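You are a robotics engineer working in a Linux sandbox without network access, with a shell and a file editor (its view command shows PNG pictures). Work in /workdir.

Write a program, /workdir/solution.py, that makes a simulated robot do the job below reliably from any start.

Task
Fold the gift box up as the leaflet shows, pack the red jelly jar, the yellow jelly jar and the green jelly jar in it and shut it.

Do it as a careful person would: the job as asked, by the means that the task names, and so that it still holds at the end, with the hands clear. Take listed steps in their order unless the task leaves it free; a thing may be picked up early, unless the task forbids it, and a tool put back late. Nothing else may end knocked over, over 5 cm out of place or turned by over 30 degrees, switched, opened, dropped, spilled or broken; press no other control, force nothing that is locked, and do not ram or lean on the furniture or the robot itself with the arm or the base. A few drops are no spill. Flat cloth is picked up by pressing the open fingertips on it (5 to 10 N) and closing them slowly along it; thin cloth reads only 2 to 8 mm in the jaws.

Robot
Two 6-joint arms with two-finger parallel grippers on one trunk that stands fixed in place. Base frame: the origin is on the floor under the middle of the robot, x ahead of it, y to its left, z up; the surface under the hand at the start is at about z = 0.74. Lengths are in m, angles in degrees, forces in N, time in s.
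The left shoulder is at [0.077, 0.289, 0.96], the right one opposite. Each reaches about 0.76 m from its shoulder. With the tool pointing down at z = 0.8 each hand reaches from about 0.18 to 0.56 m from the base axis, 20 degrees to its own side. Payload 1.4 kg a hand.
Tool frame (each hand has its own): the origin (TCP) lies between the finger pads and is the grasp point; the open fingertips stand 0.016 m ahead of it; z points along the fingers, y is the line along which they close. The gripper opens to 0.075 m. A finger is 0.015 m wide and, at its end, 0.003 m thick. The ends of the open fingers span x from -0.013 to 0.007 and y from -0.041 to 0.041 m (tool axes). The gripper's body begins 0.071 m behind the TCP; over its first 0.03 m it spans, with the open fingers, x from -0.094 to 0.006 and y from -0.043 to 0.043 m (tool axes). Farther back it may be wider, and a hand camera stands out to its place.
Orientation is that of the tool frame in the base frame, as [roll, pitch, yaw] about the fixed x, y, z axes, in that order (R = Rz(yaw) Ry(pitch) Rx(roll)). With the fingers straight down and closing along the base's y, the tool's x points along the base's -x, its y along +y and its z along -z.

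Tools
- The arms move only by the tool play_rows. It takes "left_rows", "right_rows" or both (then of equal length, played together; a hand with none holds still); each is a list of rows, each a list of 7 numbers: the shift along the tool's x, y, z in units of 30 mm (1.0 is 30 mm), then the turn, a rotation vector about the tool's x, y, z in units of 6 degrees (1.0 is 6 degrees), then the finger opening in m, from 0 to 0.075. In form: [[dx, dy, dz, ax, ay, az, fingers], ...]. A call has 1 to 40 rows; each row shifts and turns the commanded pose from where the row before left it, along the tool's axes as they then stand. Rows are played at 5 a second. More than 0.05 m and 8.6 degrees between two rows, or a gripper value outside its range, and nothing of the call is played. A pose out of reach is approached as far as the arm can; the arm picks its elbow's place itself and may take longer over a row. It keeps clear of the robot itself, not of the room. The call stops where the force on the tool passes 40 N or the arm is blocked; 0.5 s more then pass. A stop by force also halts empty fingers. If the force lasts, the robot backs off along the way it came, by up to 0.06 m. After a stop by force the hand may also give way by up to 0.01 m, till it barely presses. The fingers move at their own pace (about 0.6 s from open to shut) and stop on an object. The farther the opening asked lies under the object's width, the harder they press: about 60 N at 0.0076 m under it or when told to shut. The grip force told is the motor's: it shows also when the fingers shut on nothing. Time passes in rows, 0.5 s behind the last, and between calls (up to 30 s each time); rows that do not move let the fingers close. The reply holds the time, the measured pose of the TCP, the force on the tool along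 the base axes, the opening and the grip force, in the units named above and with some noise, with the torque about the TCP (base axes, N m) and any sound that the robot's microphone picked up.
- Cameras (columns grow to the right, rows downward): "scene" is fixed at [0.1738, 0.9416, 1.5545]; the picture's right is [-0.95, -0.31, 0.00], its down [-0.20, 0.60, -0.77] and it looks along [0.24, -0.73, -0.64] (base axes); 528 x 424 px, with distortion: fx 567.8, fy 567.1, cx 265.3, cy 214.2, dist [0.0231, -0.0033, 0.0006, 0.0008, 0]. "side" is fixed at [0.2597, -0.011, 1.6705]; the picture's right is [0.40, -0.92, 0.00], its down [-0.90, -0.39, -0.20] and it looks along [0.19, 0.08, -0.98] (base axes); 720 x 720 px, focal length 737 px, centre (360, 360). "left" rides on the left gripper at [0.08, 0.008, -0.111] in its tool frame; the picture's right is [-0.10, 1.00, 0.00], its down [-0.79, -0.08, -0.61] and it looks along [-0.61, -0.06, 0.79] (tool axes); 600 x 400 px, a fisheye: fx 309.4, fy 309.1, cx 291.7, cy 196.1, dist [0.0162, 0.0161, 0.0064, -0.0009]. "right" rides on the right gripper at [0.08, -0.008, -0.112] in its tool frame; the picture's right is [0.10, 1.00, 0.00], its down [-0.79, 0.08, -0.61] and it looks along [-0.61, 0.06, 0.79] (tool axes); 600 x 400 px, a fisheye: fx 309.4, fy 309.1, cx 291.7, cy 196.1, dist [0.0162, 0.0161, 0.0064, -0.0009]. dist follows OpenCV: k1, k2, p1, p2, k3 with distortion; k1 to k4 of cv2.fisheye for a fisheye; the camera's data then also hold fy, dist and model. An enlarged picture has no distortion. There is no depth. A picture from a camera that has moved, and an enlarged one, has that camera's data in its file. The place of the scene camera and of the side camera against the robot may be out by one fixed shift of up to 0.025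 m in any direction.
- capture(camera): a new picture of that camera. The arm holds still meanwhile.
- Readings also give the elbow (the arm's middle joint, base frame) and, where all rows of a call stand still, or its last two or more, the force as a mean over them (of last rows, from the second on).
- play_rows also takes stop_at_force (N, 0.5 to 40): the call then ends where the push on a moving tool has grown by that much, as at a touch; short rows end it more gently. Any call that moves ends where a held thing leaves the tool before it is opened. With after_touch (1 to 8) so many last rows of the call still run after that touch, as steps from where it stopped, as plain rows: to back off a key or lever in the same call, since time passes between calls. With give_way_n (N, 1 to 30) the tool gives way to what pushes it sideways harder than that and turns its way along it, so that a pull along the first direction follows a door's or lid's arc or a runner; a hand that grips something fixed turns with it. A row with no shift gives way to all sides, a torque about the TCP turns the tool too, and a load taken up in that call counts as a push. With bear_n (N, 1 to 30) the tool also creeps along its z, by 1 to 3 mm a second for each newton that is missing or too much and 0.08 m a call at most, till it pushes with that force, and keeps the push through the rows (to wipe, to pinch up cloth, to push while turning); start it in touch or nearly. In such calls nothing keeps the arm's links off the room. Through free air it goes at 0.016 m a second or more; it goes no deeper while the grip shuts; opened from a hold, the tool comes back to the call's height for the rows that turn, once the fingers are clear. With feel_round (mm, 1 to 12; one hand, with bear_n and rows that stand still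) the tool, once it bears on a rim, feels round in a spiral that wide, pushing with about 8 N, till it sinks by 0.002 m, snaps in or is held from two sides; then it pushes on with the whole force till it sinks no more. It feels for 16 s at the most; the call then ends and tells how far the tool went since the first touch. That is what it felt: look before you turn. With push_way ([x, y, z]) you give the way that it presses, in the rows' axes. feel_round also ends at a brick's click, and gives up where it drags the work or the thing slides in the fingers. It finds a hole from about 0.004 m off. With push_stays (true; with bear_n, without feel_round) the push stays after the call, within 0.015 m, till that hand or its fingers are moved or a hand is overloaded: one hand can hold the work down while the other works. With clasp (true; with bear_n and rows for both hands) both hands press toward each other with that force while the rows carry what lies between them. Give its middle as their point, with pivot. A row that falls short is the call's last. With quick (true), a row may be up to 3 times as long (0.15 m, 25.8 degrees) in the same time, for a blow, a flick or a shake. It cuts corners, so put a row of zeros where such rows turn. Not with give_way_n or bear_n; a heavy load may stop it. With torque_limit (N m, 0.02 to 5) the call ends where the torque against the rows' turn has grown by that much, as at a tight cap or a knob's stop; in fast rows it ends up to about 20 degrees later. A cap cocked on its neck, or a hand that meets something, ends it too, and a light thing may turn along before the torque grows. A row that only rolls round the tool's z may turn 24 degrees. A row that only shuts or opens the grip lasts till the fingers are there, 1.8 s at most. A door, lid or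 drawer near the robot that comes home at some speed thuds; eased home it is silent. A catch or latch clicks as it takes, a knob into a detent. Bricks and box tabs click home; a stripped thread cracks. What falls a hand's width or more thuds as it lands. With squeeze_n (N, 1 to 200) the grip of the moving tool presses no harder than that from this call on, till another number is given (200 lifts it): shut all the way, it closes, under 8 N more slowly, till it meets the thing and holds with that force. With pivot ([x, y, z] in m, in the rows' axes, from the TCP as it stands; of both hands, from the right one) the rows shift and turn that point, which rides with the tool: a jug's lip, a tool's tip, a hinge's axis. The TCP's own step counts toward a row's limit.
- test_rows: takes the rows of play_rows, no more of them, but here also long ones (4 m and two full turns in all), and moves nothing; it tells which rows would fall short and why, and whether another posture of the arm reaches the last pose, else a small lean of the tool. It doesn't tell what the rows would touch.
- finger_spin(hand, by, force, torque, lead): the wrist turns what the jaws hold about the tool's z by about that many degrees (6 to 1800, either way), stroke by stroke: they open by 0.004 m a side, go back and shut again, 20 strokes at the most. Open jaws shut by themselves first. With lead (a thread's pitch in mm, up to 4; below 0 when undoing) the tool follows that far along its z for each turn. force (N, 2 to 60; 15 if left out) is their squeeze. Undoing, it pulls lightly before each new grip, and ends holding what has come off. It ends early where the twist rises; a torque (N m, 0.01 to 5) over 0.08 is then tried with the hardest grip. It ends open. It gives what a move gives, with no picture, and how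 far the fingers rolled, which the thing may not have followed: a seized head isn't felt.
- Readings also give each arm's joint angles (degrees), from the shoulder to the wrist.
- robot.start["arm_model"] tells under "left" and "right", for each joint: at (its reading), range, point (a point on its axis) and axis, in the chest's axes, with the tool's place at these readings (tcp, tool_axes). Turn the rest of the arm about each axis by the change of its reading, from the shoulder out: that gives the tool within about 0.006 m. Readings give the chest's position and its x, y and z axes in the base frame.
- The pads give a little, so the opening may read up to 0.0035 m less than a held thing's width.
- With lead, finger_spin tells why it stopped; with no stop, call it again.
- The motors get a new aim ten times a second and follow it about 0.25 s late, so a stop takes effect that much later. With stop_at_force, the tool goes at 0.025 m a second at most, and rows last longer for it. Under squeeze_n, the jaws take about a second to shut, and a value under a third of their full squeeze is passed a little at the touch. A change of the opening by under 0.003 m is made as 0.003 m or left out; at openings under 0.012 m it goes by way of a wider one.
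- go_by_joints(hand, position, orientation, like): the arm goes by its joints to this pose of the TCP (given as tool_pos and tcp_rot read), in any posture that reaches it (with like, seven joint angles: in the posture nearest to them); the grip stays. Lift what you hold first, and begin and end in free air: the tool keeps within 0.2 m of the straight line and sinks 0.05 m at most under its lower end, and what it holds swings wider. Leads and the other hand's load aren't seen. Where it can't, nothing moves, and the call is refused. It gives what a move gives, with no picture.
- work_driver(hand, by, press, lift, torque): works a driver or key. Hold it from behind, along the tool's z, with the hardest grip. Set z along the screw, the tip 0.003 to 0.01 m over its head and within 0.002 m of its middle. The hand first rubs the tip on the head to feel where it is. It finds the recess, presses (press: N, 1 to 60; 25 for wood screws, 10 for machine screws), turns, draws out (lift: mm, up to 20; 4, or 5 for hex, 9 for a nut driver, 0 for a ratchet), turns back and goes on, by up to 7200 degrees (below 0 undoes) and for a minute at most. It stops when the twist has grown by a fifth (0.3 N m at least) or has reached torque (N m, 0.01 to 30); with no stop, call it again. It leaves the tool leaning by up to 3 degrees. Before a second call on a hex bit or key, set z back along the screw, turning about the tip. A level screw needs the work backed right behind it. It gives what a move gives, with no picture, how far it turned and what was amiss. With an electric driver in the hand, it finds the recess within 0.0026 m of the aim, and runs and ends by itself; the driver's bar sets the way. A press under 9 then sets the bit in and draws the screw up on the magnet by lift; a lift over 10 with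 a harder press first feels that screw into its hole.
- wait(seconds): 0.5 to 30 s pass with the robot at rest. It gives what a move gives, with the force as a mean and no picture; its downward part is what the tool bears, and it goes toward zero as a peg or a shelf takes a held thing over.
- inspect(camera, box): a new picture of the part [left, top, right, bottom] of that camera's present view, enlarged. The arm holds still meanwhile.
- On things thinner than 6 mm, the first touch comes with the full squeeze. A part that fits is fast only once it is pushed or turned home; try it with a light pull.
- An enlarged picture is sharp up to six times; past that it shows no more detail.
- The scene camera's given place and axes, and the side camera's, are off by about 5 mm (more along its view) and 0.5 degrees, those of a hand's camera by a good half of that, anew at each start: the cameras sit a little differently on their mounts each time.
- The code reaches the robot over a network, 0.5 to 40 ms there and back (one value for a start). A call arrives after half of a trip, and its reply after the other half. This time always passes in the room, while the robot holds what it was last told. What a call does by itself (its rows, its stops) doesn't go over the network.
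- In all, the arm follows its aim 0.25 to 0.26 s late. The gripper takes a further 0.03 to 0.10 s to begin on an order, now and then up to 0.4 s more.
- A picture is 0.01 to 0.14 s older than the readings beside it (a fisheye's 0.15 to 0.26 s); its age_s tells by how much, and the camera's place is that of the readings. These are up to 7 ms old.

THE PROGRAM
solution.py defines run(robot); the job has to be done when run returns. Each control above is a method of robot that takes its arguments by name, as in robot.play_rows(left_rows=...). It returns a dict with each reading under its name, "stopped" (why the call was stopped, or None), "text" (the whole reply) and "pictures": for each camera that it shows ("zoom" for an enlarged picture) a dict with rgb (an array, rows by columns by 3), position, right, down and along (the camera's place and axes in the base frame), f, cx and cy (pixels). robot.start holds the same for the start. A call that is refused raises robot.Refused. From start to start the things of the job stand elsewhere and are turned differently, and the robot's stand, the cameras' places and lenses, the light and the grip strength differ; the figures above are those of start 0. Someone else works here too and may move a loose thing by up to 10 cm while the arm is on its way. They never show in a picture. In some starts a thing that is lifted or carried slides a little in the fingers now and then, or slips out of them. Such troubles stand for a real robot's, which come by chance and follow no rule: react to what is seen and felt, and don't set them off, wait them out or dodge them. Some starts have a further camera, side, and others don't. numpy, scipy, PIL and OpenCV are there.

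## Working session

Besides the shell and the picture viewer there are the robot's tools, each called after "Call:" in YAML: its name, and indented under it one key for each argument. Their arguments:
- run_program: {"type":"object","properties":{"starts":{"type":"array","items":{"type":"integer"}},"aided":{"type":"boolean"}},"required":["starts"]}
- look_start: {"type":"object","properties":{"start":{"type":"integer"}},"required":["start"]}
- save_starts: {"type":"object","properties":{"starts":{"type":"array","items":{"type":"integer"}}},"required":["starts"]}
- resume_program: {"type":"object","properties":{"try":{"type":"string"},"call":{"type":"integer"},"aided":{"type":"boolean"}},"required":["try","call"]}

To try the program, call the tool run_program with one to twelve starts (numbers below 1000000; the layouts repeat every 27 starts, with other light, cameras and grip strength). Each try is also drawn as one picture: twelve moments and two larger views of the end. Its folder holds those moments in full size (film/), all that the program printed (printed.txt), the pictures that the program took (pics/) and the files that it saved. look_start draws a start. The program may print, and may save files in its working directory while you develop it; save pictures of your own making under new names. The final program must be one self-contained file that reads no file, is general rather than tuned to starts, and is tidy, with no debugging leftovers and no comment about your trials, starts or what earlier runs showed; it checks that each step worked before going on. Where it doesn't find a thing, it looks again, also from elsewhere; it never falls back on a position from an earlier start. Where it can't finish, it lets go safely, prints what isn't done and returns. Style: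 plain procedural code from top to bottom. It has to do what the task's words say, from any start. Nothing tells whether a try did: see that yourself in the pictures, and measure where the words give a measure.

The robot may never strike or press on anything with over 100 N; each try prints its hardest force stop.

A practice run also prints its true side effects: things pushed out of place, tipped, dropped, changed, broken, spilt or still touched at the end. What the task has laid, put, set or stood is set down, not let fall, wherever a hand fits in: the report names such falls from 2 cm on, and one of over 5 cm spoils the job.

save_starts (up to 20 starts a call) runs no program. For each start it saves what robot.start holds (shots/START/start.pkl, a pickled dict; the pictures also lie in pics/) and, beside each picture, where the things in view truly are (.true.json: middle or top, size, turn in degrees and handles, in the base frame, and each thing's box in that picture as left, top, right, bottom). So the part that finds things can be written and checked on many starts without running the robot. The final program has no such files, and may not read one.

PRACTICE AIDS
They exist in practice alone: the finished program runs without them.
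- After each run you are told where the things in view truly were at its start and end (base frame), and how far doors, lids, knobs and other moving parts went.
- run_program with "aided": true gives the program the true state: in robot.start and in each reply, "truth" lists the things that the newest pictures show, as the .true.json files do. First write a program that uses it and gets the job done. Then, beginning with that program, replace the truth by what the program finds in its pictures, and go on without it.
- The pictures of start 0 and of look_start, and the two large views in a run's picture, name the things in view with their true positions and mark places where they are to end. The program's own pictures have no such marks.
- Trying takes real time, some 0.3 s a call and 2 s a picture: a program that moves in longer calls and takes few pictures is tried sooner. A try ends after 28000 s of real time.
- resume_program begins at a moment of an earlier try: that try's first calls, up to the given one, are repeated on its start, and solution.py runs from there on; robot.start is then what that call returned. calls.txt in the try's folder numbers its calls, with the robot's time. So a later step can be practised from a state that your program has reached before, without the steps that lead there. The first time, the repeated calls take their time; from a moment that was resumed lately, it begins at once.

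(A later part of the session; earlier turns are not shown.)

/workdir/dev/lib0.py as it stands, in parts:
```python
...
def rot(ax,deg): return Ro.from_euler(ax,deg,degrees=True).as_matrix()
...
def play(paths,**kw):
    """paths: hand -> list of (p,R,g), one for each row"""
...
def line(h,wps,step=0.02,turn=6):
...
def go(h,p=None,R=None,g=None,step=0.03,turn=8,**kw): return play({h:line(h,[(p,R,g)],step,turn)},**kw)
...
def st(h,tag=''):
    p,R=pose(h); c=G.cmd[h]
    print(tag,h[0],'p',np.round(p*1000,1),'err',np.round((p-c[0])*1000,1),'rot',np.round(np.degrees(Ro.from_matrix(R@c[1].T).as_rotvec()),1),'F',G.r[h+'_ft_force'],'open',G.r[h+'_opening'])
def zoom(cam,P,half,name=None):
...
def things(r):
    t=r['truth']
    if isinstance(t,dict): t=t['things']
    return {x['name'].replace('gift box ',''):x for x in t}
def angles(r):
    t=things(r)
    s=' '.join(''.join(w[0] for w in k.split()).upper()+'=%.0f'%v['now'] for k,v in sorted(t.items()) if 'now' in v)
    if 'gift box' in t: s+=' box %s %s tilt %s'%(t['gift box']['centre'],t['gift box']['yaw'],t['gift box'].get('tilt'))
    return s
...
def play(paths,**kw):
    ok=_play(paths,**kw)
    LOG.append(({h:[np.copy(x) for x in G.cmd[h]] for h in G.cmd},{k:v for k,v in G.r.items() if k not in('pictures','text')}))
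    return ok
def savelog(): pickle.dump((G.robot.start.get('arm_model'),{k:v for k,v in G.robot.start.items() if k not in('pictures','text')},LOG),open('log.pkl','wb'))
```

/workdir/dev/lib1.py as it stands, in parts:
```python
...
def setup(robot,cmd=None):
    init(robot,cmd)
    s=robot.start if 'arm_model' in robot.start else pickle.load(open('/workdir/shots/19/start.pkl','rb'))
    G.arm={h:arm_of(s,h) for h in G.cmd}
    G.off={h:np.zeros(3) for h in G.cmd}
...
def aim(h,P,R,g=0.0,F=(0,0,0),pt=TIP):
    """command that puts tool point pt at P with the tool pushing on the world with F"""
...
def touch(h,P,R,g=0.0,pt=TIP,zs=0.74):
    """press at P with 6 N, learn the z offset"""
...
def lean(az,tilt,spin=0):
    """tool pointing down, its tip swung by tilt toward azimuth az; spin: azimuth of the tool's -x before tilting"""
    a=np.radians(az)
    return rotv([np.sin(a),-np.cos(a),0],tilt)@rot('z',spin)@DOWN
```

View /tmp/a.png

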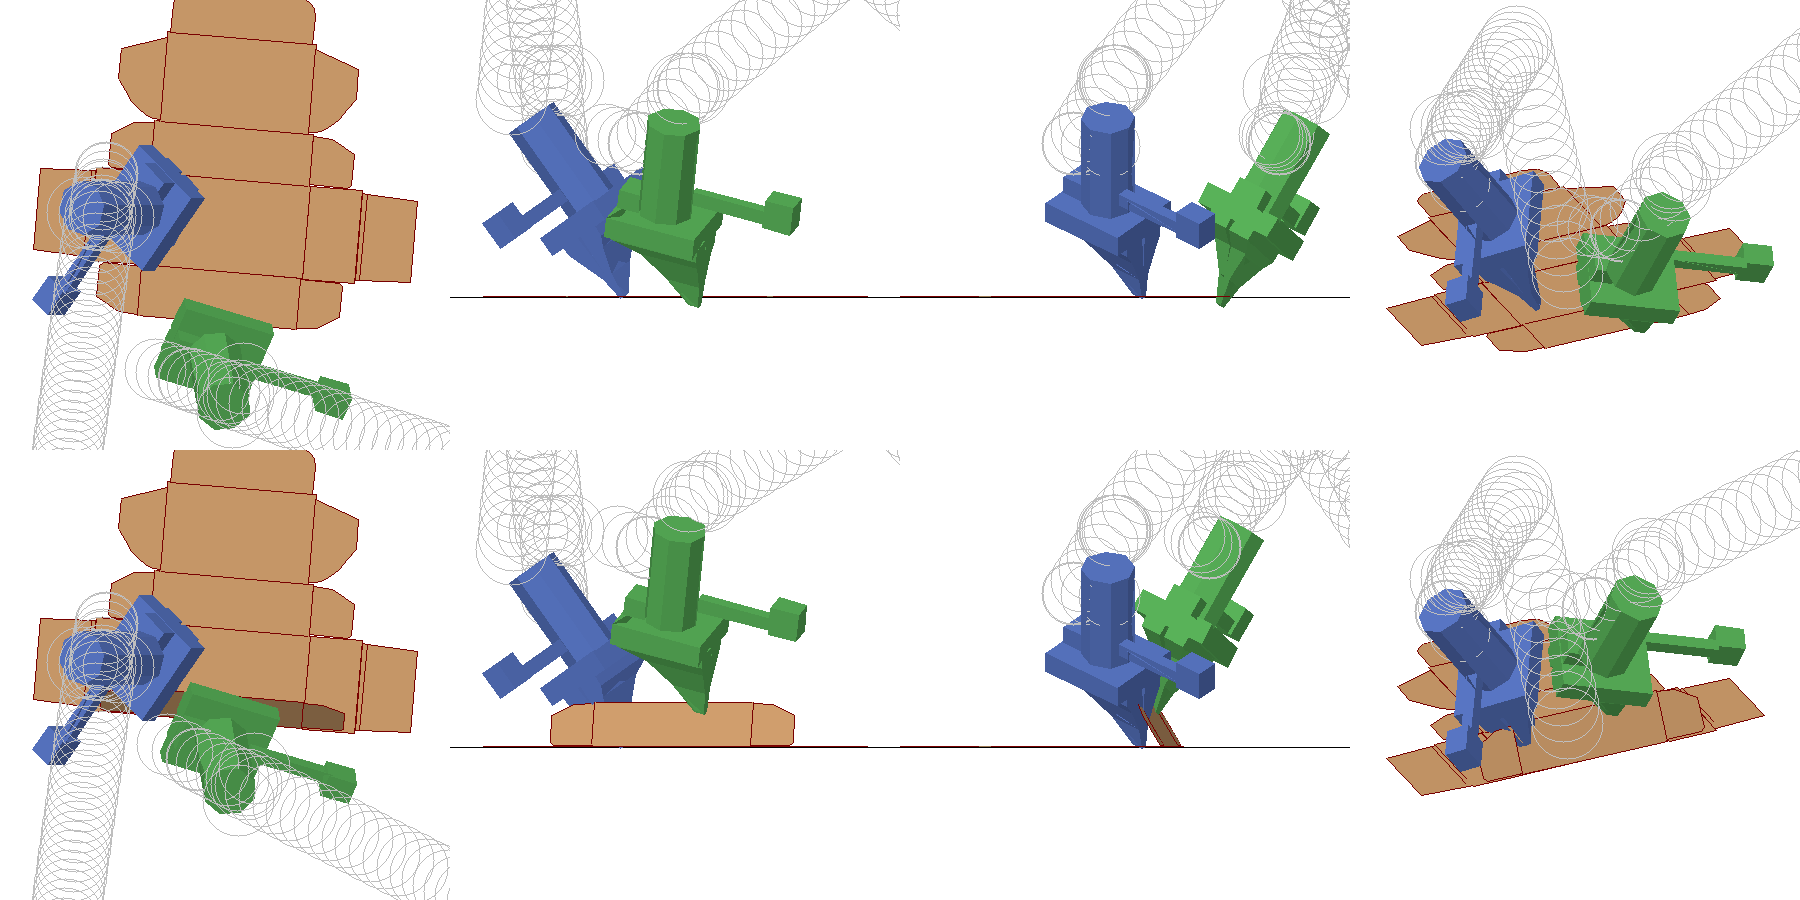

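```bash
cd /workdir; ls; ls dev; wc -l dev/*; cat dev/lib0.py dev/kin.py dev/lib1.py
```

```text
dev
m1.py
m2.py
pics
runs
shots
solution.py
start0
all.py
cam.py
e1.py
e2.py
e3.py
e4.py
e5.py
geo.py
kin.py
lib0.py
lib1.py
mk.sh
plan.py
sheet.py
    1 dev/all.py
   22 dev/cam.py
   22 dev/e1.py
   25 dev/e2.py
   20 dev/e3.py
   12 dev/e4.py
   25 dev/e5.py
   72 dev/geo.py
   51 dev/kin.py
   75 dev/lib0.py
   36 dev/lib1.py
    2 dev/mk.sh
   85 dev/plan.py
   14 dev/sheet.py
  462 total
import numpy as np, pickle, time, os, cv2
from scipy.spatial.transform import Rotation as Ro
np.set_printoptions(precision=4,suppress=True,linewidth=170)
DOWN=np.diag([-1,1,-1.])
def rot(ax,deg): return Ro.from_euler(ax,deg,degrees=True).as_matrix()
def rotv(v,deg): return Ro.from_rotvec(np.array(v,float)/np.linalg.norm(v)*np.radians(deg)).as_matrix()
class S: pass
G=S()
def pose(h,r=None):
    r=r or G.r
    return np.array(r[h+'_tool_pos']), Ro.from_euler('xyz',r[h+'_tcp_rot'],degrees=True).as_matrix()
def init(robot,cmd=None):
    G.robot=robot; G.r=robot.start
    G.cmd={h:list(pose(h))+[G.r[h+'_opening']] for h in ('left','right')}
    if cmd: G.cmd.update(cmd)
    G.n=0
def play(paths,**kw):
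    """paths: hand -> list of (p,R,g), one for each row"""
    n=max(len(v) for v in paths.values())
    for a in range(0,n,40):
        args={}
        for h,v in paths.items():
            v=v+[v[-1]]*(n-len(v))
            p,R,g=G.cmd[h]; rows=[]
            for p2,R2,g2 in v[a:a+40]:
                rows.append([float(x) for x in list(R.T@(p2-p)/0.03)+list(np.degrees(Ro.from_matrix(R.T@R2).as_rotvec())/6)+[min(0.075,max(0,g2))]])
                p,R,g=p2,R2,g2
            G.cmd[h]=[p,R,g]; args[h+'_rows']=rows
        G.r=G.robot.play_rows(**args,**kw)
        extra=[l for l in G.r['text'].split('\n') if not any(l.startswith(k) for k in ('left_','right_','clock','chest','left joints','right joints'))]
        if extra: print('   !',extra)
        if G.r['stopped']:
            print('STOPPED',G.r['stopped'])
            for h in paths: G.cmd[h]=list(pose(h))+[G.cmd[h][2]]
            return False
    return True
def line(h,wps,step=0.02,turn=6):
    p,R,g=G.cmd[h]; out=[]
    for w in wps:
        p2=np.array(w[0],float) if w[0] is not None else p; R2=w[1] if len(w)>1 and w[1] is not None else R; g2=w[2] if len(w)>2 and w[2] is not None else g
        rv=Ro.from_matrix(R.T@R2).as_rotvec()
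        n=max(1,int(np.ceil(max(np.linalg.norm(p2-p)/step,np.degrees(np.linalg.norm(rv))/turn))))
        for i in range(1,n+1): out.append((p+(p2-p)*i/n,R@Ro.from_rotvec(rv*i/n).as_matrix(),g2))
        p,R,g=p2,R2,g2
    return out
def go(h,p=None,R=None,g=None,step=0.03,turn=8,**kw): return play({h:line(h,[(p,R,g)],step,turn)},**kw)
def by(h,d,step=0.01,**kw): return go(h,G.cmd[h][0]+np.array(d),step=step,**kw)
def st(h,tag=''):
    p,R=pose(h); c=G.cmd[h]
    print(tag,h[0],'p',np.round(p*1000,1),'err',np.round((p-c[0])*1000,1),'rot',np.round(np.degrees(Ro.from_matrix(R@c[1].T).as_rotvec()),1),'F',G.r[h+'_ft_force'],'open',G.r[h+'_opening'])
def zoom(cam,P,half,name=None):
    c=G.cams[cam] if hasattr(G,'cams') else G.robot.start['pictures'][cam]
    d=np.array(P)-c['position']; z=d@c['along']
    u=c['cx']+c['f']*(d@c['right'])/z; v=c['cy']+c['f']*(d@c['down'])/z
    h=half*c['f']/z; H,W=c['rgb'].shape[:2]
    r=G.robot.inspect(camera=cam,box=[int(np.clip(a,0,m)) for a,m in ((u-h,W),(v-h,H),(u+h,W),(v+h,H))])
    if name: 
        G.n+=1; cv2.imwrite(f'v{G.n:02d}_{name}.jpg',r['pictures']['zoom']['rgb'][...,::-1])
    return r
def things(r):
    t=r['truth']
    if isinstance(t,dict): t=t['things']
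    return {x['name'].replace('gift box ',''):x for x in t}
def angles(r):
    t=things(r)
    s=' '.join(''.join(w[0] for w in k.split()).upper()+'=%.0f'%v['now'] for k,v in sorted(t.items()) if 'now' in v)
    if 'gift box' in t: s+=' box %s %s tilt %s'%(t['gift box']['centre'],t['gift box']['yaw'],t['gift box'].get('tilt'))
    return s
LOG=[]
_play=play
def play(paths,**kw):
    ok=_play(paths,**kw)
    LOG.append(({h:[np.copy(x) for x in G.cmd[h]] for h in G.cmd},{k:v for k,v in G.r.items() if k not in('pictures','text')}))
    return ok
def savelog(): pickle.dump((G.robot.start.get('arm_model'),{k:v for k,v in G.robot.start.items() if k not in('pictures','text')},LOG),open('log.pkl','wb'))

# ---------------------------------------------------------------- kinematics
LIVE = [0, 1, 3, 4, 5, 6]


def rodrigues(a, t):
    K = np.array([[0, -a[2], a[1]], [a[2], 0, -a[0]], [-a[1], a[0], 0]])
    return np.eye(3) + np.sin(t) * K + (1 - np.cos(t)) * K @ K


def arm_of(start, hand):
    m = start["arm_model"][hand]
    C, o = np.array(start["chest axes"]).T, np.array(start["chest position"])
    axis = np.array(m["axis"])[LIVE] @ C.T
    U, _, V = np.linalg.svd(C @ np.array(m["tool_axes"]).T)
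    return dict(at=np.radians(m["at"])[LIVE], range=np.radians(m["range"])[LIVE],
                point=np.array(m["point"])[LIVE] @ C.T + o,
                axis=axis / np.linalg.norm(axis, axis=1)[:, None],
                tcp=C @ m["tcp"] + o, R=U @ V)


def fk(arm, q):
    """Tool place, tool axes, joint points and joint axes at the joint angles q."""
    R, t = np.eye(3), np.zeros(3)
    points, axes = [], []
    for p, a, d in zip(arm["point"], arm["axis"], q - arm["at"]):
        points.append(R @ p + t)
        axes.append(R @ a)
        Q = rodrigues(a, d)
        t = t + R @ (p - Q @ p)
        R = R @ Q
    return R @ arm["tcp"] + t, R @ arm["R"], np.array(points), np.array(axes)


def jacobian(p, points, axes):
    return np.vstack([np.cross(axes, p - points).T, axes.T])


def ik(arm, p, R, q):
    """Joint angles for a tool pose, from the guess q, and how far they miss it (m)."""
    q = np.array(q, float)
    for _ in range(40):
        p1, R1, points, axes = fk(arm, q)
        e = np.r_[p - p1, 0.2 * Ro.from_matrix(R @ R1.T).as_rotvec()]
        if np.linalg.norm(e) < 2e-5:
            break
        J = jacobian(p1, points, axes)
        J[3:] *= 0.2
        step = np.linalg.solve(J.T @ J + 1e-5 * np.eye(6), J.T @ e)
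        q = np.clip(q + step * min(1, 0.4 / np.abs(step).max()), *arm["range"].T)
    return q, np.linalg.norm(e)

KP=np.array([360,380,330,16,15,14.])
TIP=np.array([0,0,0.016])
def setup(robot,cmd=None):
    init(robot,cmd)
    s=robot.start if 'arm_model' in robot.start else pickle.load(open('/workdir/shots/19/start.pkl','rb'))
    G.arm={h:arm_of(s,h) for h in G.cmd}
    G.off={h:np.zeros(3) for h in G.cmd}
def joints(h): return np.radians(G.r[h+'_joint angles'])[LIVE]
def aim(h,P,R,g=0.0,F=(0,0,0),pt=TIP):
    """command that puts tool point pt at P with the tool pushing on the world with F"""
    arm=G.arm[h]; P=np.array(P)+G.off[h]; p=P-R@pt
    q,miss=ik(arm,p,R,joints(h))
    if miss>1e-3: print('UNREACHABLE',h,P,miss,np.degrees(q))
    p1,R1,pts,ax=fk(arm,q)
    dq=jacobian(P,pts,ax)[:3].T@np.array(F,float)/KP
    p2,R2,_,_=fk(arm,q+dq)
    return (p+p2-p1,R2@R1.T@R,g)
def tippos(h,pt=TIP):
    p,R=pose(h); return p+R@pt-G.off[h]
def touch(h,P,R,g=0.0,pt=TIP,zs=0.74):
    """press at P with 6 N, learn the z offset"""
    P=np.array(P)
    go(h,*aim(h,P+[0,0,0.012],R,g,pt=pt),step=0.015)
    z=0.012
    while z>-0.02:
        z-=0.003
        go(h,*aim(h,P+[0,0,z],R,g,pt=pt),step=0.005)
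        if G.r[h+'_ft_force'][2]>4.5: break
    d=tippos(h,pt)[2]-zs+0.0001*G.r[h+'_ft_force'][2]
    G.off[h][2]+=d
    print('touch',h,'off',G.off[h],G.r[h+'_ft_force'])
def lean(az,tilt,spin=0):
    """tool pointing down, its tip swung by tilt toward azimuth az; spin: azimuth of the tool's -x before tilting"""
    a=np.radians(az)
    return rotv([np.sin(a),-np.cos(a),0],tilt)@rot('z',spin)@DOWN
```

```bash
cd /workdir; cat dev/geo.py dev/plan.py dev/cam.py dev/all.py dev/mk.sh dev/sheet.py dev/e5.py
```

```text
# ---------------------------------------------------------------- the blank (mm; x along the walls, y toward the lid)
EAR = [(88.5, 53), (131.4, 53), (135.4, 56.6), (135.4, 91), (110.5, 105.5), (88.5, 107)]
WING = [(82.6, 110.8), (91, 111.8), (99.3, 115.2), (107.6, 120.8), (115.7, 128.4), (124, 139.7),
        (132.4, 152), (132.4, 185.3), (82.6, 203)]
TUCK = [(79.3, 208.7), (79.3, 239), (77.3, 248.5), (73, 254), (66.7, 258.3), (58, 260.2)]
# name: (parent, a point of the crease, its axis, outline)
PANELS = {
    "base": (None, None, None, [(-90.8, -51), (90.8, -51), (90.8, 51), (-90.8, 51)]),
    "front": ("base", (0, -51), (-1, 0), [(-88.8, -108.3), (88.8, -108.3), (88.8, -51), (-88.8, -51)]),
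    "back": ("base", (0, 51), (1, 0), [(-88.8, 51), (88.8, 51), (88.8, 109.1), (-88.8, 109.1)]),
    "lid": ("back", (0, 109.1), (1, 0), [(-83, 109.1), (83, 109.1), (83, 208.7), (-83, 208.7)]),
    "tuck": ("lid", (0, 208.7), (1, 0), TUCK + [(-x, y) for x, y in TUCK[::-1]]),
}
for s, n in ((1, "R"), (-1, "L")):
    for name, parent, x0, outline in (
            ("fear", "front", 88.5, [(x, -y) for x, y in EAR]), ("bear", "back", 88.5, EAR),
            ("wing", "lid", 82.6, WING),
            ("outer", "base", 90.8, [(90.8, -51.8), (148.8, -51.8), (148.8, 51.8), (90.8, 51.8)]),
            ("top", "outer" + n, 148.8, [(148.8, -48.6), (153.7, -48.4), (153.7, 48.4), (148.8, 48.6)]),
            ("inner", "top" + n, 153.7, [(153.7, -48.4), (210.3, -45.5), (210.3, 45.5), (153.7, 48.4)])):
        PANELS[name + n] = (parent, (s * x0, 0), (0, -s), [(s * x, y) for x, y in outline])
MID = 0.8


def frames(angles):
    """For each panel (R, t): where a point (x, y, height over the mid-plane) of the flat blank goes."""
    out = {}
    for name, (parent, point, axis, _) in PANELS.items():
        if parent is None:
            out[name] = np.eye(3), np.array([0, 0, MID])
            continue
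        R, t = out[parent]
        Q = rodrigues(np.array([*axis, 0.0]), np.radians(angles.get(name, 0)))
        p = np.array([*point, 0.0])
        out[name] = R @ Q, t + R @ (p - Q @ p)
    return out


def fill(outline, step=5.0):
    o = np.array(outline, float)
    rim = [a + (b - a) * t for a, b in zip(o, np.roll(o, -1, 0))
           for t in np.arange(0, 1, 1 / np.ceil(np.linalg.norm(b - a) / (0.6 * step)))]
    inside = [(x, y) for x in np.arange(o[:, 0].min(), o[:, 0].max(), step)
              for y in np.arange(o[:, 1].min(), o[:, 1].max(), step)
              if cv2.pointPolygonTest(o.astype("f"), (float(x), float(y)), True) > step / 2]
    P = np.array(rim + inside)
    return np.c_[P, np.zeros(len(P))]


FILL = {name: fill(p[3]) for name, p in PANELS.items()}


def hand_parts(hand, g):
    """Convex parts of a gripper as corner lists (mm, tool frame)."""
    def ring(z, x0, x1, y0, y1):
        return [(x, y, z) for x in (x0, x1) for y in (y0, y1)]
    parts = {}
    for s in (1, -1):
        def finger(z, x0, y0, y1):
            return ring(z, x0, 6.5, s * (g * 500 + y0), s * (g * 500 + y1))
        parts["tip%+d" % s] = finger(16, -6, 0, 2.7) + finger(-12, -33, 0.5, 7)
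        parts["mid%+d" % s] = finger(-12, -33, 0.5, 7) + finger(-42, -62, 2, 20)
        parts["root%+d" % s] = finger(-42, -62, 2, 20) + finger(-54, -95, 3, 27) + finger(-68, -95, 3, 28)
    w = max(46, g * 500 + 30)
    parts["plate"] = ring(-66, -97, 7, -w, w) + ring(-90, -97, 7, -46, 46)
    parts["motor"] = [(-45 + 30 * np.cos(a), 30 * np.sin(a), z) for a in np.arange(8) * np.pi / 4 for z in (-90, -205)]
    parts["block"] = ring(-90, -95, -70, -17, 17) + ring(-111, -95, -70, -17, 17)
    y = 8 if hand == "left" else -8
    parts["stick"] = ring(-107, -16, 80, y - 6, y + 6) + ring(-122, -16, 80, y - 6, y + 6)
    parts["camera"] = ring(-106, 72, 105, y - 13, y + 13) + ring(-140, 72, 105, y - 13, y + 13)
    return {k: np.array(v, float) for k, v in parts.items()}

from scipy.spatial import ConvexHull
import functools
@functools.lru_cache(None)
def hulls(hand,g):
    return {k:(v,np.unique(np.round(ConvexHull(v).equations,5),axis=0)) for k,v in hand_parts(hand,g).items()}
def link_balls(arm,q):
    p,R,pts,ax=fk(arm,q); B=[]
    def cap(a,b,r):
        n=int(np.linalg.norm(b-a)/0.02)+2
        B.extend([np.r_[a+(b-a)*t,r] for t in np.linspace(0,1,n)])
    cap(pts[1],pts[2],0.04); cap(pts[2],pts[3],0.04)
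    cap(pts[3]-0.02*ax[3],pts[3]+0.02*ax[3],0.04)
    c=pts[4]-ax[4]*0.0; cap(pts[3],c,0.036)
    cap(c,c-ax[4]*0.04,0.035)
    return np.array(B)
@functools.lru_cache(None)
def hand_cloud(hand,g):
    out=[]
    for k,(v,_) in hulls(hand,g).items():
        for s in ConvexHull(v).simplices:
            a,b,c=v[s]; n=int(max(np.linalg.norm(a-b),np.linalg.norm(a-c),np.linalg.norm(c-b))/12)+1
            out+= [a+(b-a)*i/n+(c-a)*j/n for i in range(n+1) for j in range(n+1-i)]
    out=np.array(out); _,i=np.unique(np.round(out/6),axis=0,return_index=True)
    return np.vstack([out[i]]+[v for v,_ in hulls(hand,g).values()])
def sd(hand,g,p,R,P):
    """least signed distance (mm) of world points P to each part"""
    L=(P-p)@R*1000
    return {k:(L@e[:,:3].T+e[:,3]).max(1).min() for k,(v,e) in hulls(hand,g).items()}
def check(hands,box,ang,jars=(),show=True,tag='',near=8):
    """hands: hand -> (tcp,R,g); box=(c,Rb)"""
    c,Rb=box; Fm=frames(ang); msg=[]; balls={}; clouds={}
    for h,(p,R,g) in hands.items():
        g=round(g,3); arm=G.arm[h]
        q,miss=ik(arm,p,R,G.q.get(h,arm['at']) if hasattr(G,'q') else arm['at'])
        m=np.degrees(np.minimum(q-arm['range'][:,0],arm['range'][:,1]-q))
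        msg.append('%s q%s%s'%(h[0],np.round(np.degrees(q)).astype(int).tolist(),' MISS %.0f'%(miss*1000) if miss>1e-3 else ' lim%.0f'%m.min() if m.min()<12 else ''))
        balls[h]=link_balls(arm,q); clouds[h]=p+hand_cloud(h,g)/1000@R.T
        low={k:(p+v/1000@R.T)[:,2].min()*1000-740 for k,(v,_) in hulls(h,g).items()}
        msg+=['%s/table %.0f'%(k,d) for k,d in low.items() if d<near and not k.startswith('tip')]
        for n,(Q,t) in Fm.items():
            P=c+(FILL[n]@Q.T+t)@Rb.T/1000
            d=sd(h,g,p,R,P); k=min(d,key=d.get)
            if d[k]<near: msg.append('%s/%s %.0f'%(k,n,d[k]))
            b=(np.linalg.norm(P[:,None]-balls[h][:,:3],axis=2)-balls[h][:,3]).min()*1000
            if b<near: msg.append('arm/%s %.0f'%(n,b))
    if len(hands)==2:
        ds=[]
        for a,b in (('left','right'),('right','left')):
            p,R,g=hands[a]
            ds.append(min(sd(a,round(g,3),p,R,clouds[b]).values()))
            ds.append((np.linalg.norm(clouds[a][:,None]-balls[b][:,:3],axis=2)-balls[b][:,3]).min()*1000)
        ds.append((np.linalg.norm(balls['left'][:,None,:3]-balls['right'][:,:3],axis=2)-balls['right'][:,3]-balls['left'][:,None,3]).min()*1000)
        msg.append('ARMS %.0f'%min(ds))
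    if show: print(tag,' | '.join(msg))
    return balls
def draw(hands,box,ang,views=((0,90),(0,0),(-90,0),(-30,30)),size=450,span=0.5,tag='',jars=()):
    c,Rb=box; Fm=frames(ang); faces=[]
    for n,(Q,t) in Fm.items():
        o=np.c_[np.array(PANELS[n][3],float),np.zeros(len(PANELS[n][3]))]
        m=o.mean(0)
        for a,b in zip(o,np.roll(o,-1,0)):
            faces.append((c+(np.array([a,b,m])@Q.T+t)@Rb.T/1000,(110,160,210),1))
    balls=[]
    for h,(p,R,g) in hands.items():
        for k,(v,e) in hulls(h,round(g,3)).items():
            for s in ConvexHull(v).simplices: faces.append((p+v[s]/1000@R.T,(200,120,90) if h=='left' else (90,180,90),0))
        q,_=ik(G.arm[h],p,R,G.arm[h]['at']); balls+=list(link_balls(G.arm[h],q))
    ims=[]
    for az,el in views:
        a,e=np.radians([az,el]); f=np.array([np.cos(a)*np.cos(e),np.sin(a)*np.cos(e),-np.sin(e)]); r=np.array([np.sin(a),-np.cos(a),0]); d=np.cross(f,r)
        im=np.full((size,size,3),255,np.uint8); o=c+[0,0,0.08]
        px=lambda P:np.round(np.stack([(P-o)@r,(P-o)@d],-1)*size/span+size/2).astype(np.int32)
        if el==0: cv2.line(im,(0,int(px(c)[1])),(size,int(px(c)[1])),(0,0,0))
        items=[(P.mean(0)@f,P,col,k) for P,col,k in faces]+[(b[:3]@f,b,(190,190,190),2) for b in balls]
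        for z,P,col,k in sorted(items,key=lambda t:-t[0]):
            if k==2: cv2.circle(im,tuple(map(int,px(P[:3]))),int(P[3]*size/span),col,1); continue
            n=np.cross(P[1]-P[0],P[2]-P[0]); n/=np.linalg.norm(n)+1e-12
            cv2.fillConvexPoly(im,px(P),tuple(float(x)*(0.55+0.45*abs(n@(f+0.5*d+0.3*r))/1.16) for x in col))
            if k: cv2.line(im,*[tuple(map(int,u)) for u in px(P[:2])],(0,0,120))
        cv2.putText(im,tag,(3,14),0,0.5,(0,0,255)); ims.append(im)
    return np.hstack(ims)
def offline(s=19):
    st=pickle.load(open(f'/workdir/shots/{s}/start.pkl','rb')); G.arm={h:arm_of(st,h) for h in('left','right')}; G.r=st; G.off={h:np.zeros(3) for h in G.arm}
def at(P,R,g=0.0,pt=None): return (np.array(P)-R@(TIP if pt is None else pt),R,g)

# ---------------------------------------------------------------- cameras
def project(cam, P):
    """Pixels of the points P (..., 3), and their depth."""
    d = np.asarray(P) - cam["position"]
    x, y, z = d @ cam["right"], d @ cam["down"], d @ cam["along"]
    model = cam.get("model")
    if model == "fisheye":
        r = np.hypot(x, y) + 1e-12
        t = np.arctan2(r, z)
        k = cam["dist"]
        s = t * (1 + t**2 * (k[0] + t**2 * (k[1] + t**2 * (k[2] + t**2 * k[3])))) / r
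        x, y = x * s, y * s
    else:
        x, y = x / np.maximum(z, 1e-3), y / np.maximum(z, 1e-3)
        if model == "radial":
            k = cam["dist"]
            r2 = np.minimum(x * x + y * y, 1.5)
            s = 1 + r2 * (k[0] + r2 * (k[1] + r2 * k[4]))
            x, y = (x * s + 2 * k[2] * x * y + k[3] * (r2 + 2 * x * x),
                    y * s + 2 * k[3] * x * y + k[2] * (r2 + 2 * y * y))
    return np.stack([cam["cx"] + cam["f"] * x, cam["cy"] + cam.get("fy", cam["f"]) * y], -1), z
for f in ['lib0','kin','cam','geo','lib1','plan']: exec(open('/workdir/dev/%s.py'%f).read())
#!/bin/bash
cd /workdir/dev; cat "$@" > ../solution.py
import sys,glob,cv2,numpy as np,os
d=sorted(glob.glob('/workdir/runs/*'),key=os.path.getmtime)[-1] if len(sys.argv)<2 or sys.argv[1]=='-' else glob.glob('/workdir/runs/'+sys.argv[1]+'*')[0]
fs=sorted(glob.glob(d+'/v*.jpg'))
if len(sys.argv)>2 and sys.argv[2]!='-': fs=eval('[fs[i] for i in np.r_[%s] if i<len(fs)]'%sys.argv[2])
n=len(fs); cols=int(sys.argv[3]) if len(sys.argv)>3 else (2 if n<=4 else 3 if n<=9 else 4)
w=min(700,1400//cols); ims=[]
for f in fs:
    im=cv2.imread(f); s=w/max(im.shape[:2]); im=cv2.resize(im,None,fx=s,fy=s,interpolation=cv2.INTER_AREA)
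    im=(255*(np.clip(im/max(60,np.percentile(im,99.5)),0,1))**0.8).astype(np.uint8)
    cv2.putText(im,os.path.basename(f)[1:-4],(4,16),0,0.55,(0,255,255),1); ims.append(im)
h=max(i.shape[0] for i in ims); rows=(n+cols-1)//cols
o=np.zeros((rows*h,cols*w,3),np.uint8)
for k,im in enumerate(ims): o[k//cols*h:k//cols*h+im.shape[0],k%cols*w:k%cols*w+im.shape[1]]=im
cv2.imwrite('/tmp/s.jpg',o); print(d,n)
def run(robot):
    setup(robot)
    t=things(robot.start); b=t['gift box']; c=np.array(b['centre']); c[2]=0.74; yaw=b['yaw']; Rb=rot('z',yaw)
    W=lambda x,y,z=0: c+Rb@np.array([x,y,z])/1000
    def A(tag,pic=None):
        r=zoom('side',W(0,-50,20),0.13,pic); print(tag,angles(r))
    Rl=lean(-90,40,0)
    Rr=lean(yaw+90,10,yaw+180)
    g=0.03
    # finger on the side away from the card
    sgn=-np.sign(Rr[:,1]@Rb[:,1]); pt=np.array([0,sgn*g/2,0.016])
    play({'left':line('left',[aim('left',W(-20,35,40),Rl)]),'right':line('right',[aim('right',W(30,-116,30),Rr,g,pt=pt)])})
    touch('left',W(-20,35,2),Rl,zs=0.742)
    go('left',*aim('left',W(-20,35,2),Rl,F=(0,0,-20)),step=0.005); st('left')
    touch('right',W(30,-116,0),Rr,g,pt)
    for N in (4,6):
        go('right',*aim('right',W(30,-118,3),Rr,g,pt=pt),step=0.01)
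        go('right',*aim('right',W(30,-116,0),Rr,g,F=(0,0,-2),pt=pt),step=0.003)
        go('right',*aim('right',W(30,-107,0),Rr,g,F=Rb@(0,N+2,-2),pt=pt),step=0.003); st('right'); print(Rb.T@(tippos('right',pt)-c))
        A('pre','pre')
        path=[]
        for a in np.radians([3,8,15,22,30]):
            path.append(aim('right',W(30,-51-57*np.cos(a),58*np.sin(a)),Rr,g,F=Rb@(0,N*np.cos(a),-N*np.sin(a)),pt=pt))
        play({'right':path}); st('right'); A('up','up')
        go('right',*aim('right',W(30,-125,30),Rr,g,pt=pt),step=0.01); A('rel')
```

View /workdir/start0/pics/000_scene.png

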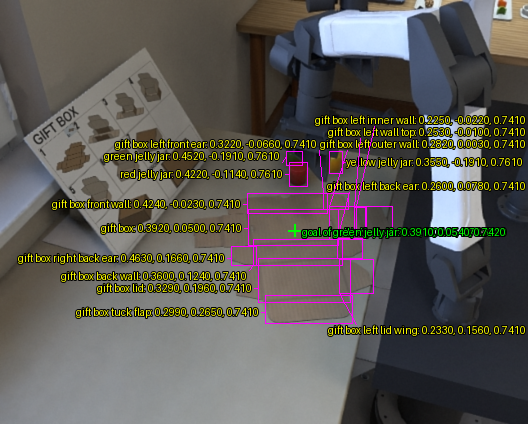

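View /workdir/start0/pics/000_side.png

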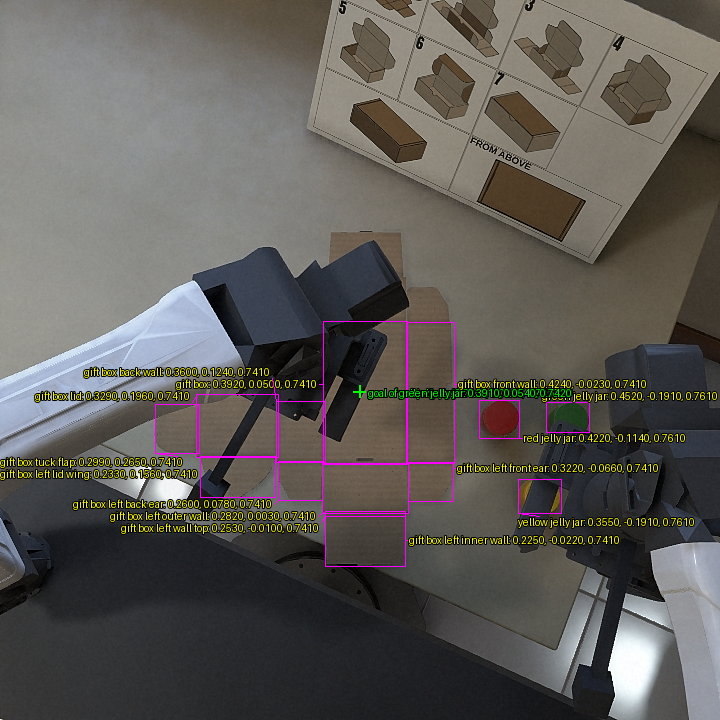

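```bash
cd /workdir; ls runs; ls runs/014_start19; cat shots/19/pics/*side*.true.json | head -120
```

```text
003_start3
005_start7
006_start7
007_start19
008_start7
009_start19
010_start19
011_start20
012_start20
013_start19
014_start19
calls.txt
film
film.png
pics
printed.txt
solution.py
v01_pre.jpg
v02_up.jpg
v03_pre.jpg
v04_up.jpg
{"time_s": 0.0, "things": [{"name": "gift box", "centre": [0.478, 0.036, 0.741], "size": [0.181, 0.102, 0.002], "yaw": -84.0, "tilt": 0, "foot_top_z": [0.74, 0.742], "box": [337, 201, 437, 336]}, {"name": "red jelly jar", "centre": [0.467, -0.251, 0.761], "size": [0.042, 0.042, 0.042], "yaw": 82.0, "tilt": 0, "foot_top_z": [0.74, 0.782], "box": [290, 431, 322, 462]}, {"name": "gift box inside", "top": [0.482, 0.036, 0.742], "size": [0.142, 0.076], "yaw": -84.0}, {"name": "yellow jelly jar", "centre": [0.615, -0.329, 0.761], "size": [0.042, 0.042, 0.042], "yaw": 88.0, "tilt": 0, "foot_top_z": [0.74, 0.782], "box": [368, 521, 399, 557]}, {"name": "green jelly jar", "centre": [0.62, -0.232, 0.761], "size": [0.042, 0.042, 0.042], "yaw": -156.0, "tilt": 0, "foot_top_z": [0.74, 0.782], "box": [396, 459, 428, 491]}, {"name": "gift box front wall", "centre": [0.399, 0.027, 0.741], "moves": "turns", "axis": [-0.1, 0.99, 0.0], "pivot": [0.427, 0.03, 0.741], "now": 0.0, "shut_open": [90.0, 0.0], "box": [300, 192, 370, 316]}, {"name": "gift box left front ear", "centre": [0.389, 0.138, 0.741], "handles": [[0.391, 0.155, 0.741]], "moves": "turns", "axis": [0.99, 0.1, 0.0], "pivot": [0.389, 0.115, 0.741], "now": -0.0, "shut_open": [90.0, 0.0], "box": [334, 166, 377, 202]}, {"name": "gift box right inner wall", "centre": [0.497, -0.145, 0.741], "handles": [[0.499, -0.166, 0.741]], "moves": "turns", "axis": [-0.99, -0.1, 0.0], "pivot": [0.494, -0.117, 0.741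], "now": -0.0, "shut_open": [90.0, 0.0], "box": [318, 358, 391, 413]}, {"name": "gift box right front ear", "centre": [0.411, -0.083, 0.741], "handles": [[0.417, -0.099, 0.741]], "moves": "turns", "axis": [-0.99, -0.1, 0.0], "pivot": [0.407, -0.061, 0.741], "now": -0.0, "shut_open": [90.0, 0.0], "box": [297, 305, 336, 345]}, {"name": "gift box right wall top", "centre": [0.493, -0.115, 0.741], "moves": "turns", "axis": [-0.99, -0.1, 0.0], "pivot": [0.493, -0.112, 0.741], "now": -0.0, "shut_open": [90.0, 0.0], "box": [327, 355, 392, 376]}, {"name": "gift box right outer wall", "centre": [0.49, -0.084, 0.741], "moves": "turns", "axis": [-0.99, -0.1, 0.0], "pivot": [0.487, -0.055, 0.741], "now": -0.0, "shut_open": [90.0, 0.0], "box": [326, 317, 404, 374]}, {"name": "gift box left outer wall", "centre": [0.466, 0.155, 0.741], "moves": "turns", "axis": [0.99, 0.1, 0.0], "pivot": [0.469, 0.126, 0.741], "now": -0.0, "shut_open": [90.0, 0.0], "box": [371, 164, 447, 219]}, {"name": "gift box left wall top", "centre": [0.462, 0.186, 0.741], "moves": "turns", "axis": [0.99, 0.1, 0.0], "pivot": [0.463, 0.184, 0.741], "now": -0.0, "shut_open": [90.0, 0.0], "box": [383, 162, 446, 182]}, {"name": "gift box left inner wall", "centre": [0.459, 0.216, 0.741], "handles": [[0.457, 0.237, 0.741]], "moves": "turns", "axis": [0.99, 0.1, 0.0], "pivot": [0.462, 0.188, 0.741], "now": -0.0, "shut_open": [90.0, 0.0], "box": [384, 128, 454, 179]}, {"name": "gift box right back ear", "centre": [0.567, -0.066, 0.741], "handles": [[0.565, -0.084, 0.741]], "moves": "turns", "axis": [-0.99, -0.1, 0.0], "pivot": [0.567, -0.044, 0.741], "now": 0.0, "shut_open": [90.0, 0.0], "box": [398, 335, 441, 372]}, {"name": "gift box back wall", "centre": [0.558, 0.044, 0.741], "moves": "turns", "axis": [0.1, -0.99,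 0.0], "pivot": [0.529, 0.041, 0.741], "now": -0.0, "shut_open": [90.0, 0.0], "box": [405, 221, 474, 345]}]}
```

```bash
cd /workdir; cat > dev/e6.py <<'EOF'
def run(robot):
    setup(robot)
    t=things(robot.start); b=t['gift box']; c=np.array(b['centre']); c[2]=0.74; yaw=b['yaw']; Rb=rot('z',yaw)
    W=lambda x,y,z=0: c+Rb@np.array([x,y,z])/1000
    def A(tag,pic=None):
        r=zoom('side',W(0,-50,20),0.15,pic); print(tag,angles(r))
    Rl=lean(-90,35,-40)
    Rr=lean(10,30,70)
    play({'left':line('left',[aim('left',W(-55,-20,40),Rl)]),'right':line('right',[aim('right',W(30,-140,60),Rr)])})
    touch('left',W(-55,-20,2),Rl,zs=0.742)
    go('left',*aim('left',W(-55,-20,2),Rl,F=(0,0,-15)),step=0.005); st('left')
    go('right',*aim('right',W(30,-130,-12),Rr),step=0.01); st('right')
    go('right',*aim('right',W(30,-100,-12),Rr),step=0.005); st('right')
    A('under','under')
    def arc(a,r=46,off=4):
        a=np.radians(a)
        return W(30,-51-r*np.cos(a)-off*np.sin(a),1+r*np.sin(a)-off*np.cos(a))
    prev=0
    for top in (30,60,90,110):
        for a in np.arange(prev,top+1,10):
            play({'right':line('right',[aim('right',arc(a),Rr)],step=0.005)+[aim('right',arc(a),Rr)]*3}); st('right','a%d'%a)
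        A('at %d'%top,'at%d'%top)
        play({'right':[aim('right',arc(a),Rr) for a in np.arange(top,-11,-5)]})
        A('rel %d'%top,'rel%d'%top)
        robot.wait(seconds=5); A('rel+5')
    savelog()
EOF
dev/mk.sh lib0.py kin.py lib1.py e6.py; ls pics | head
```

```text
(no output)
```

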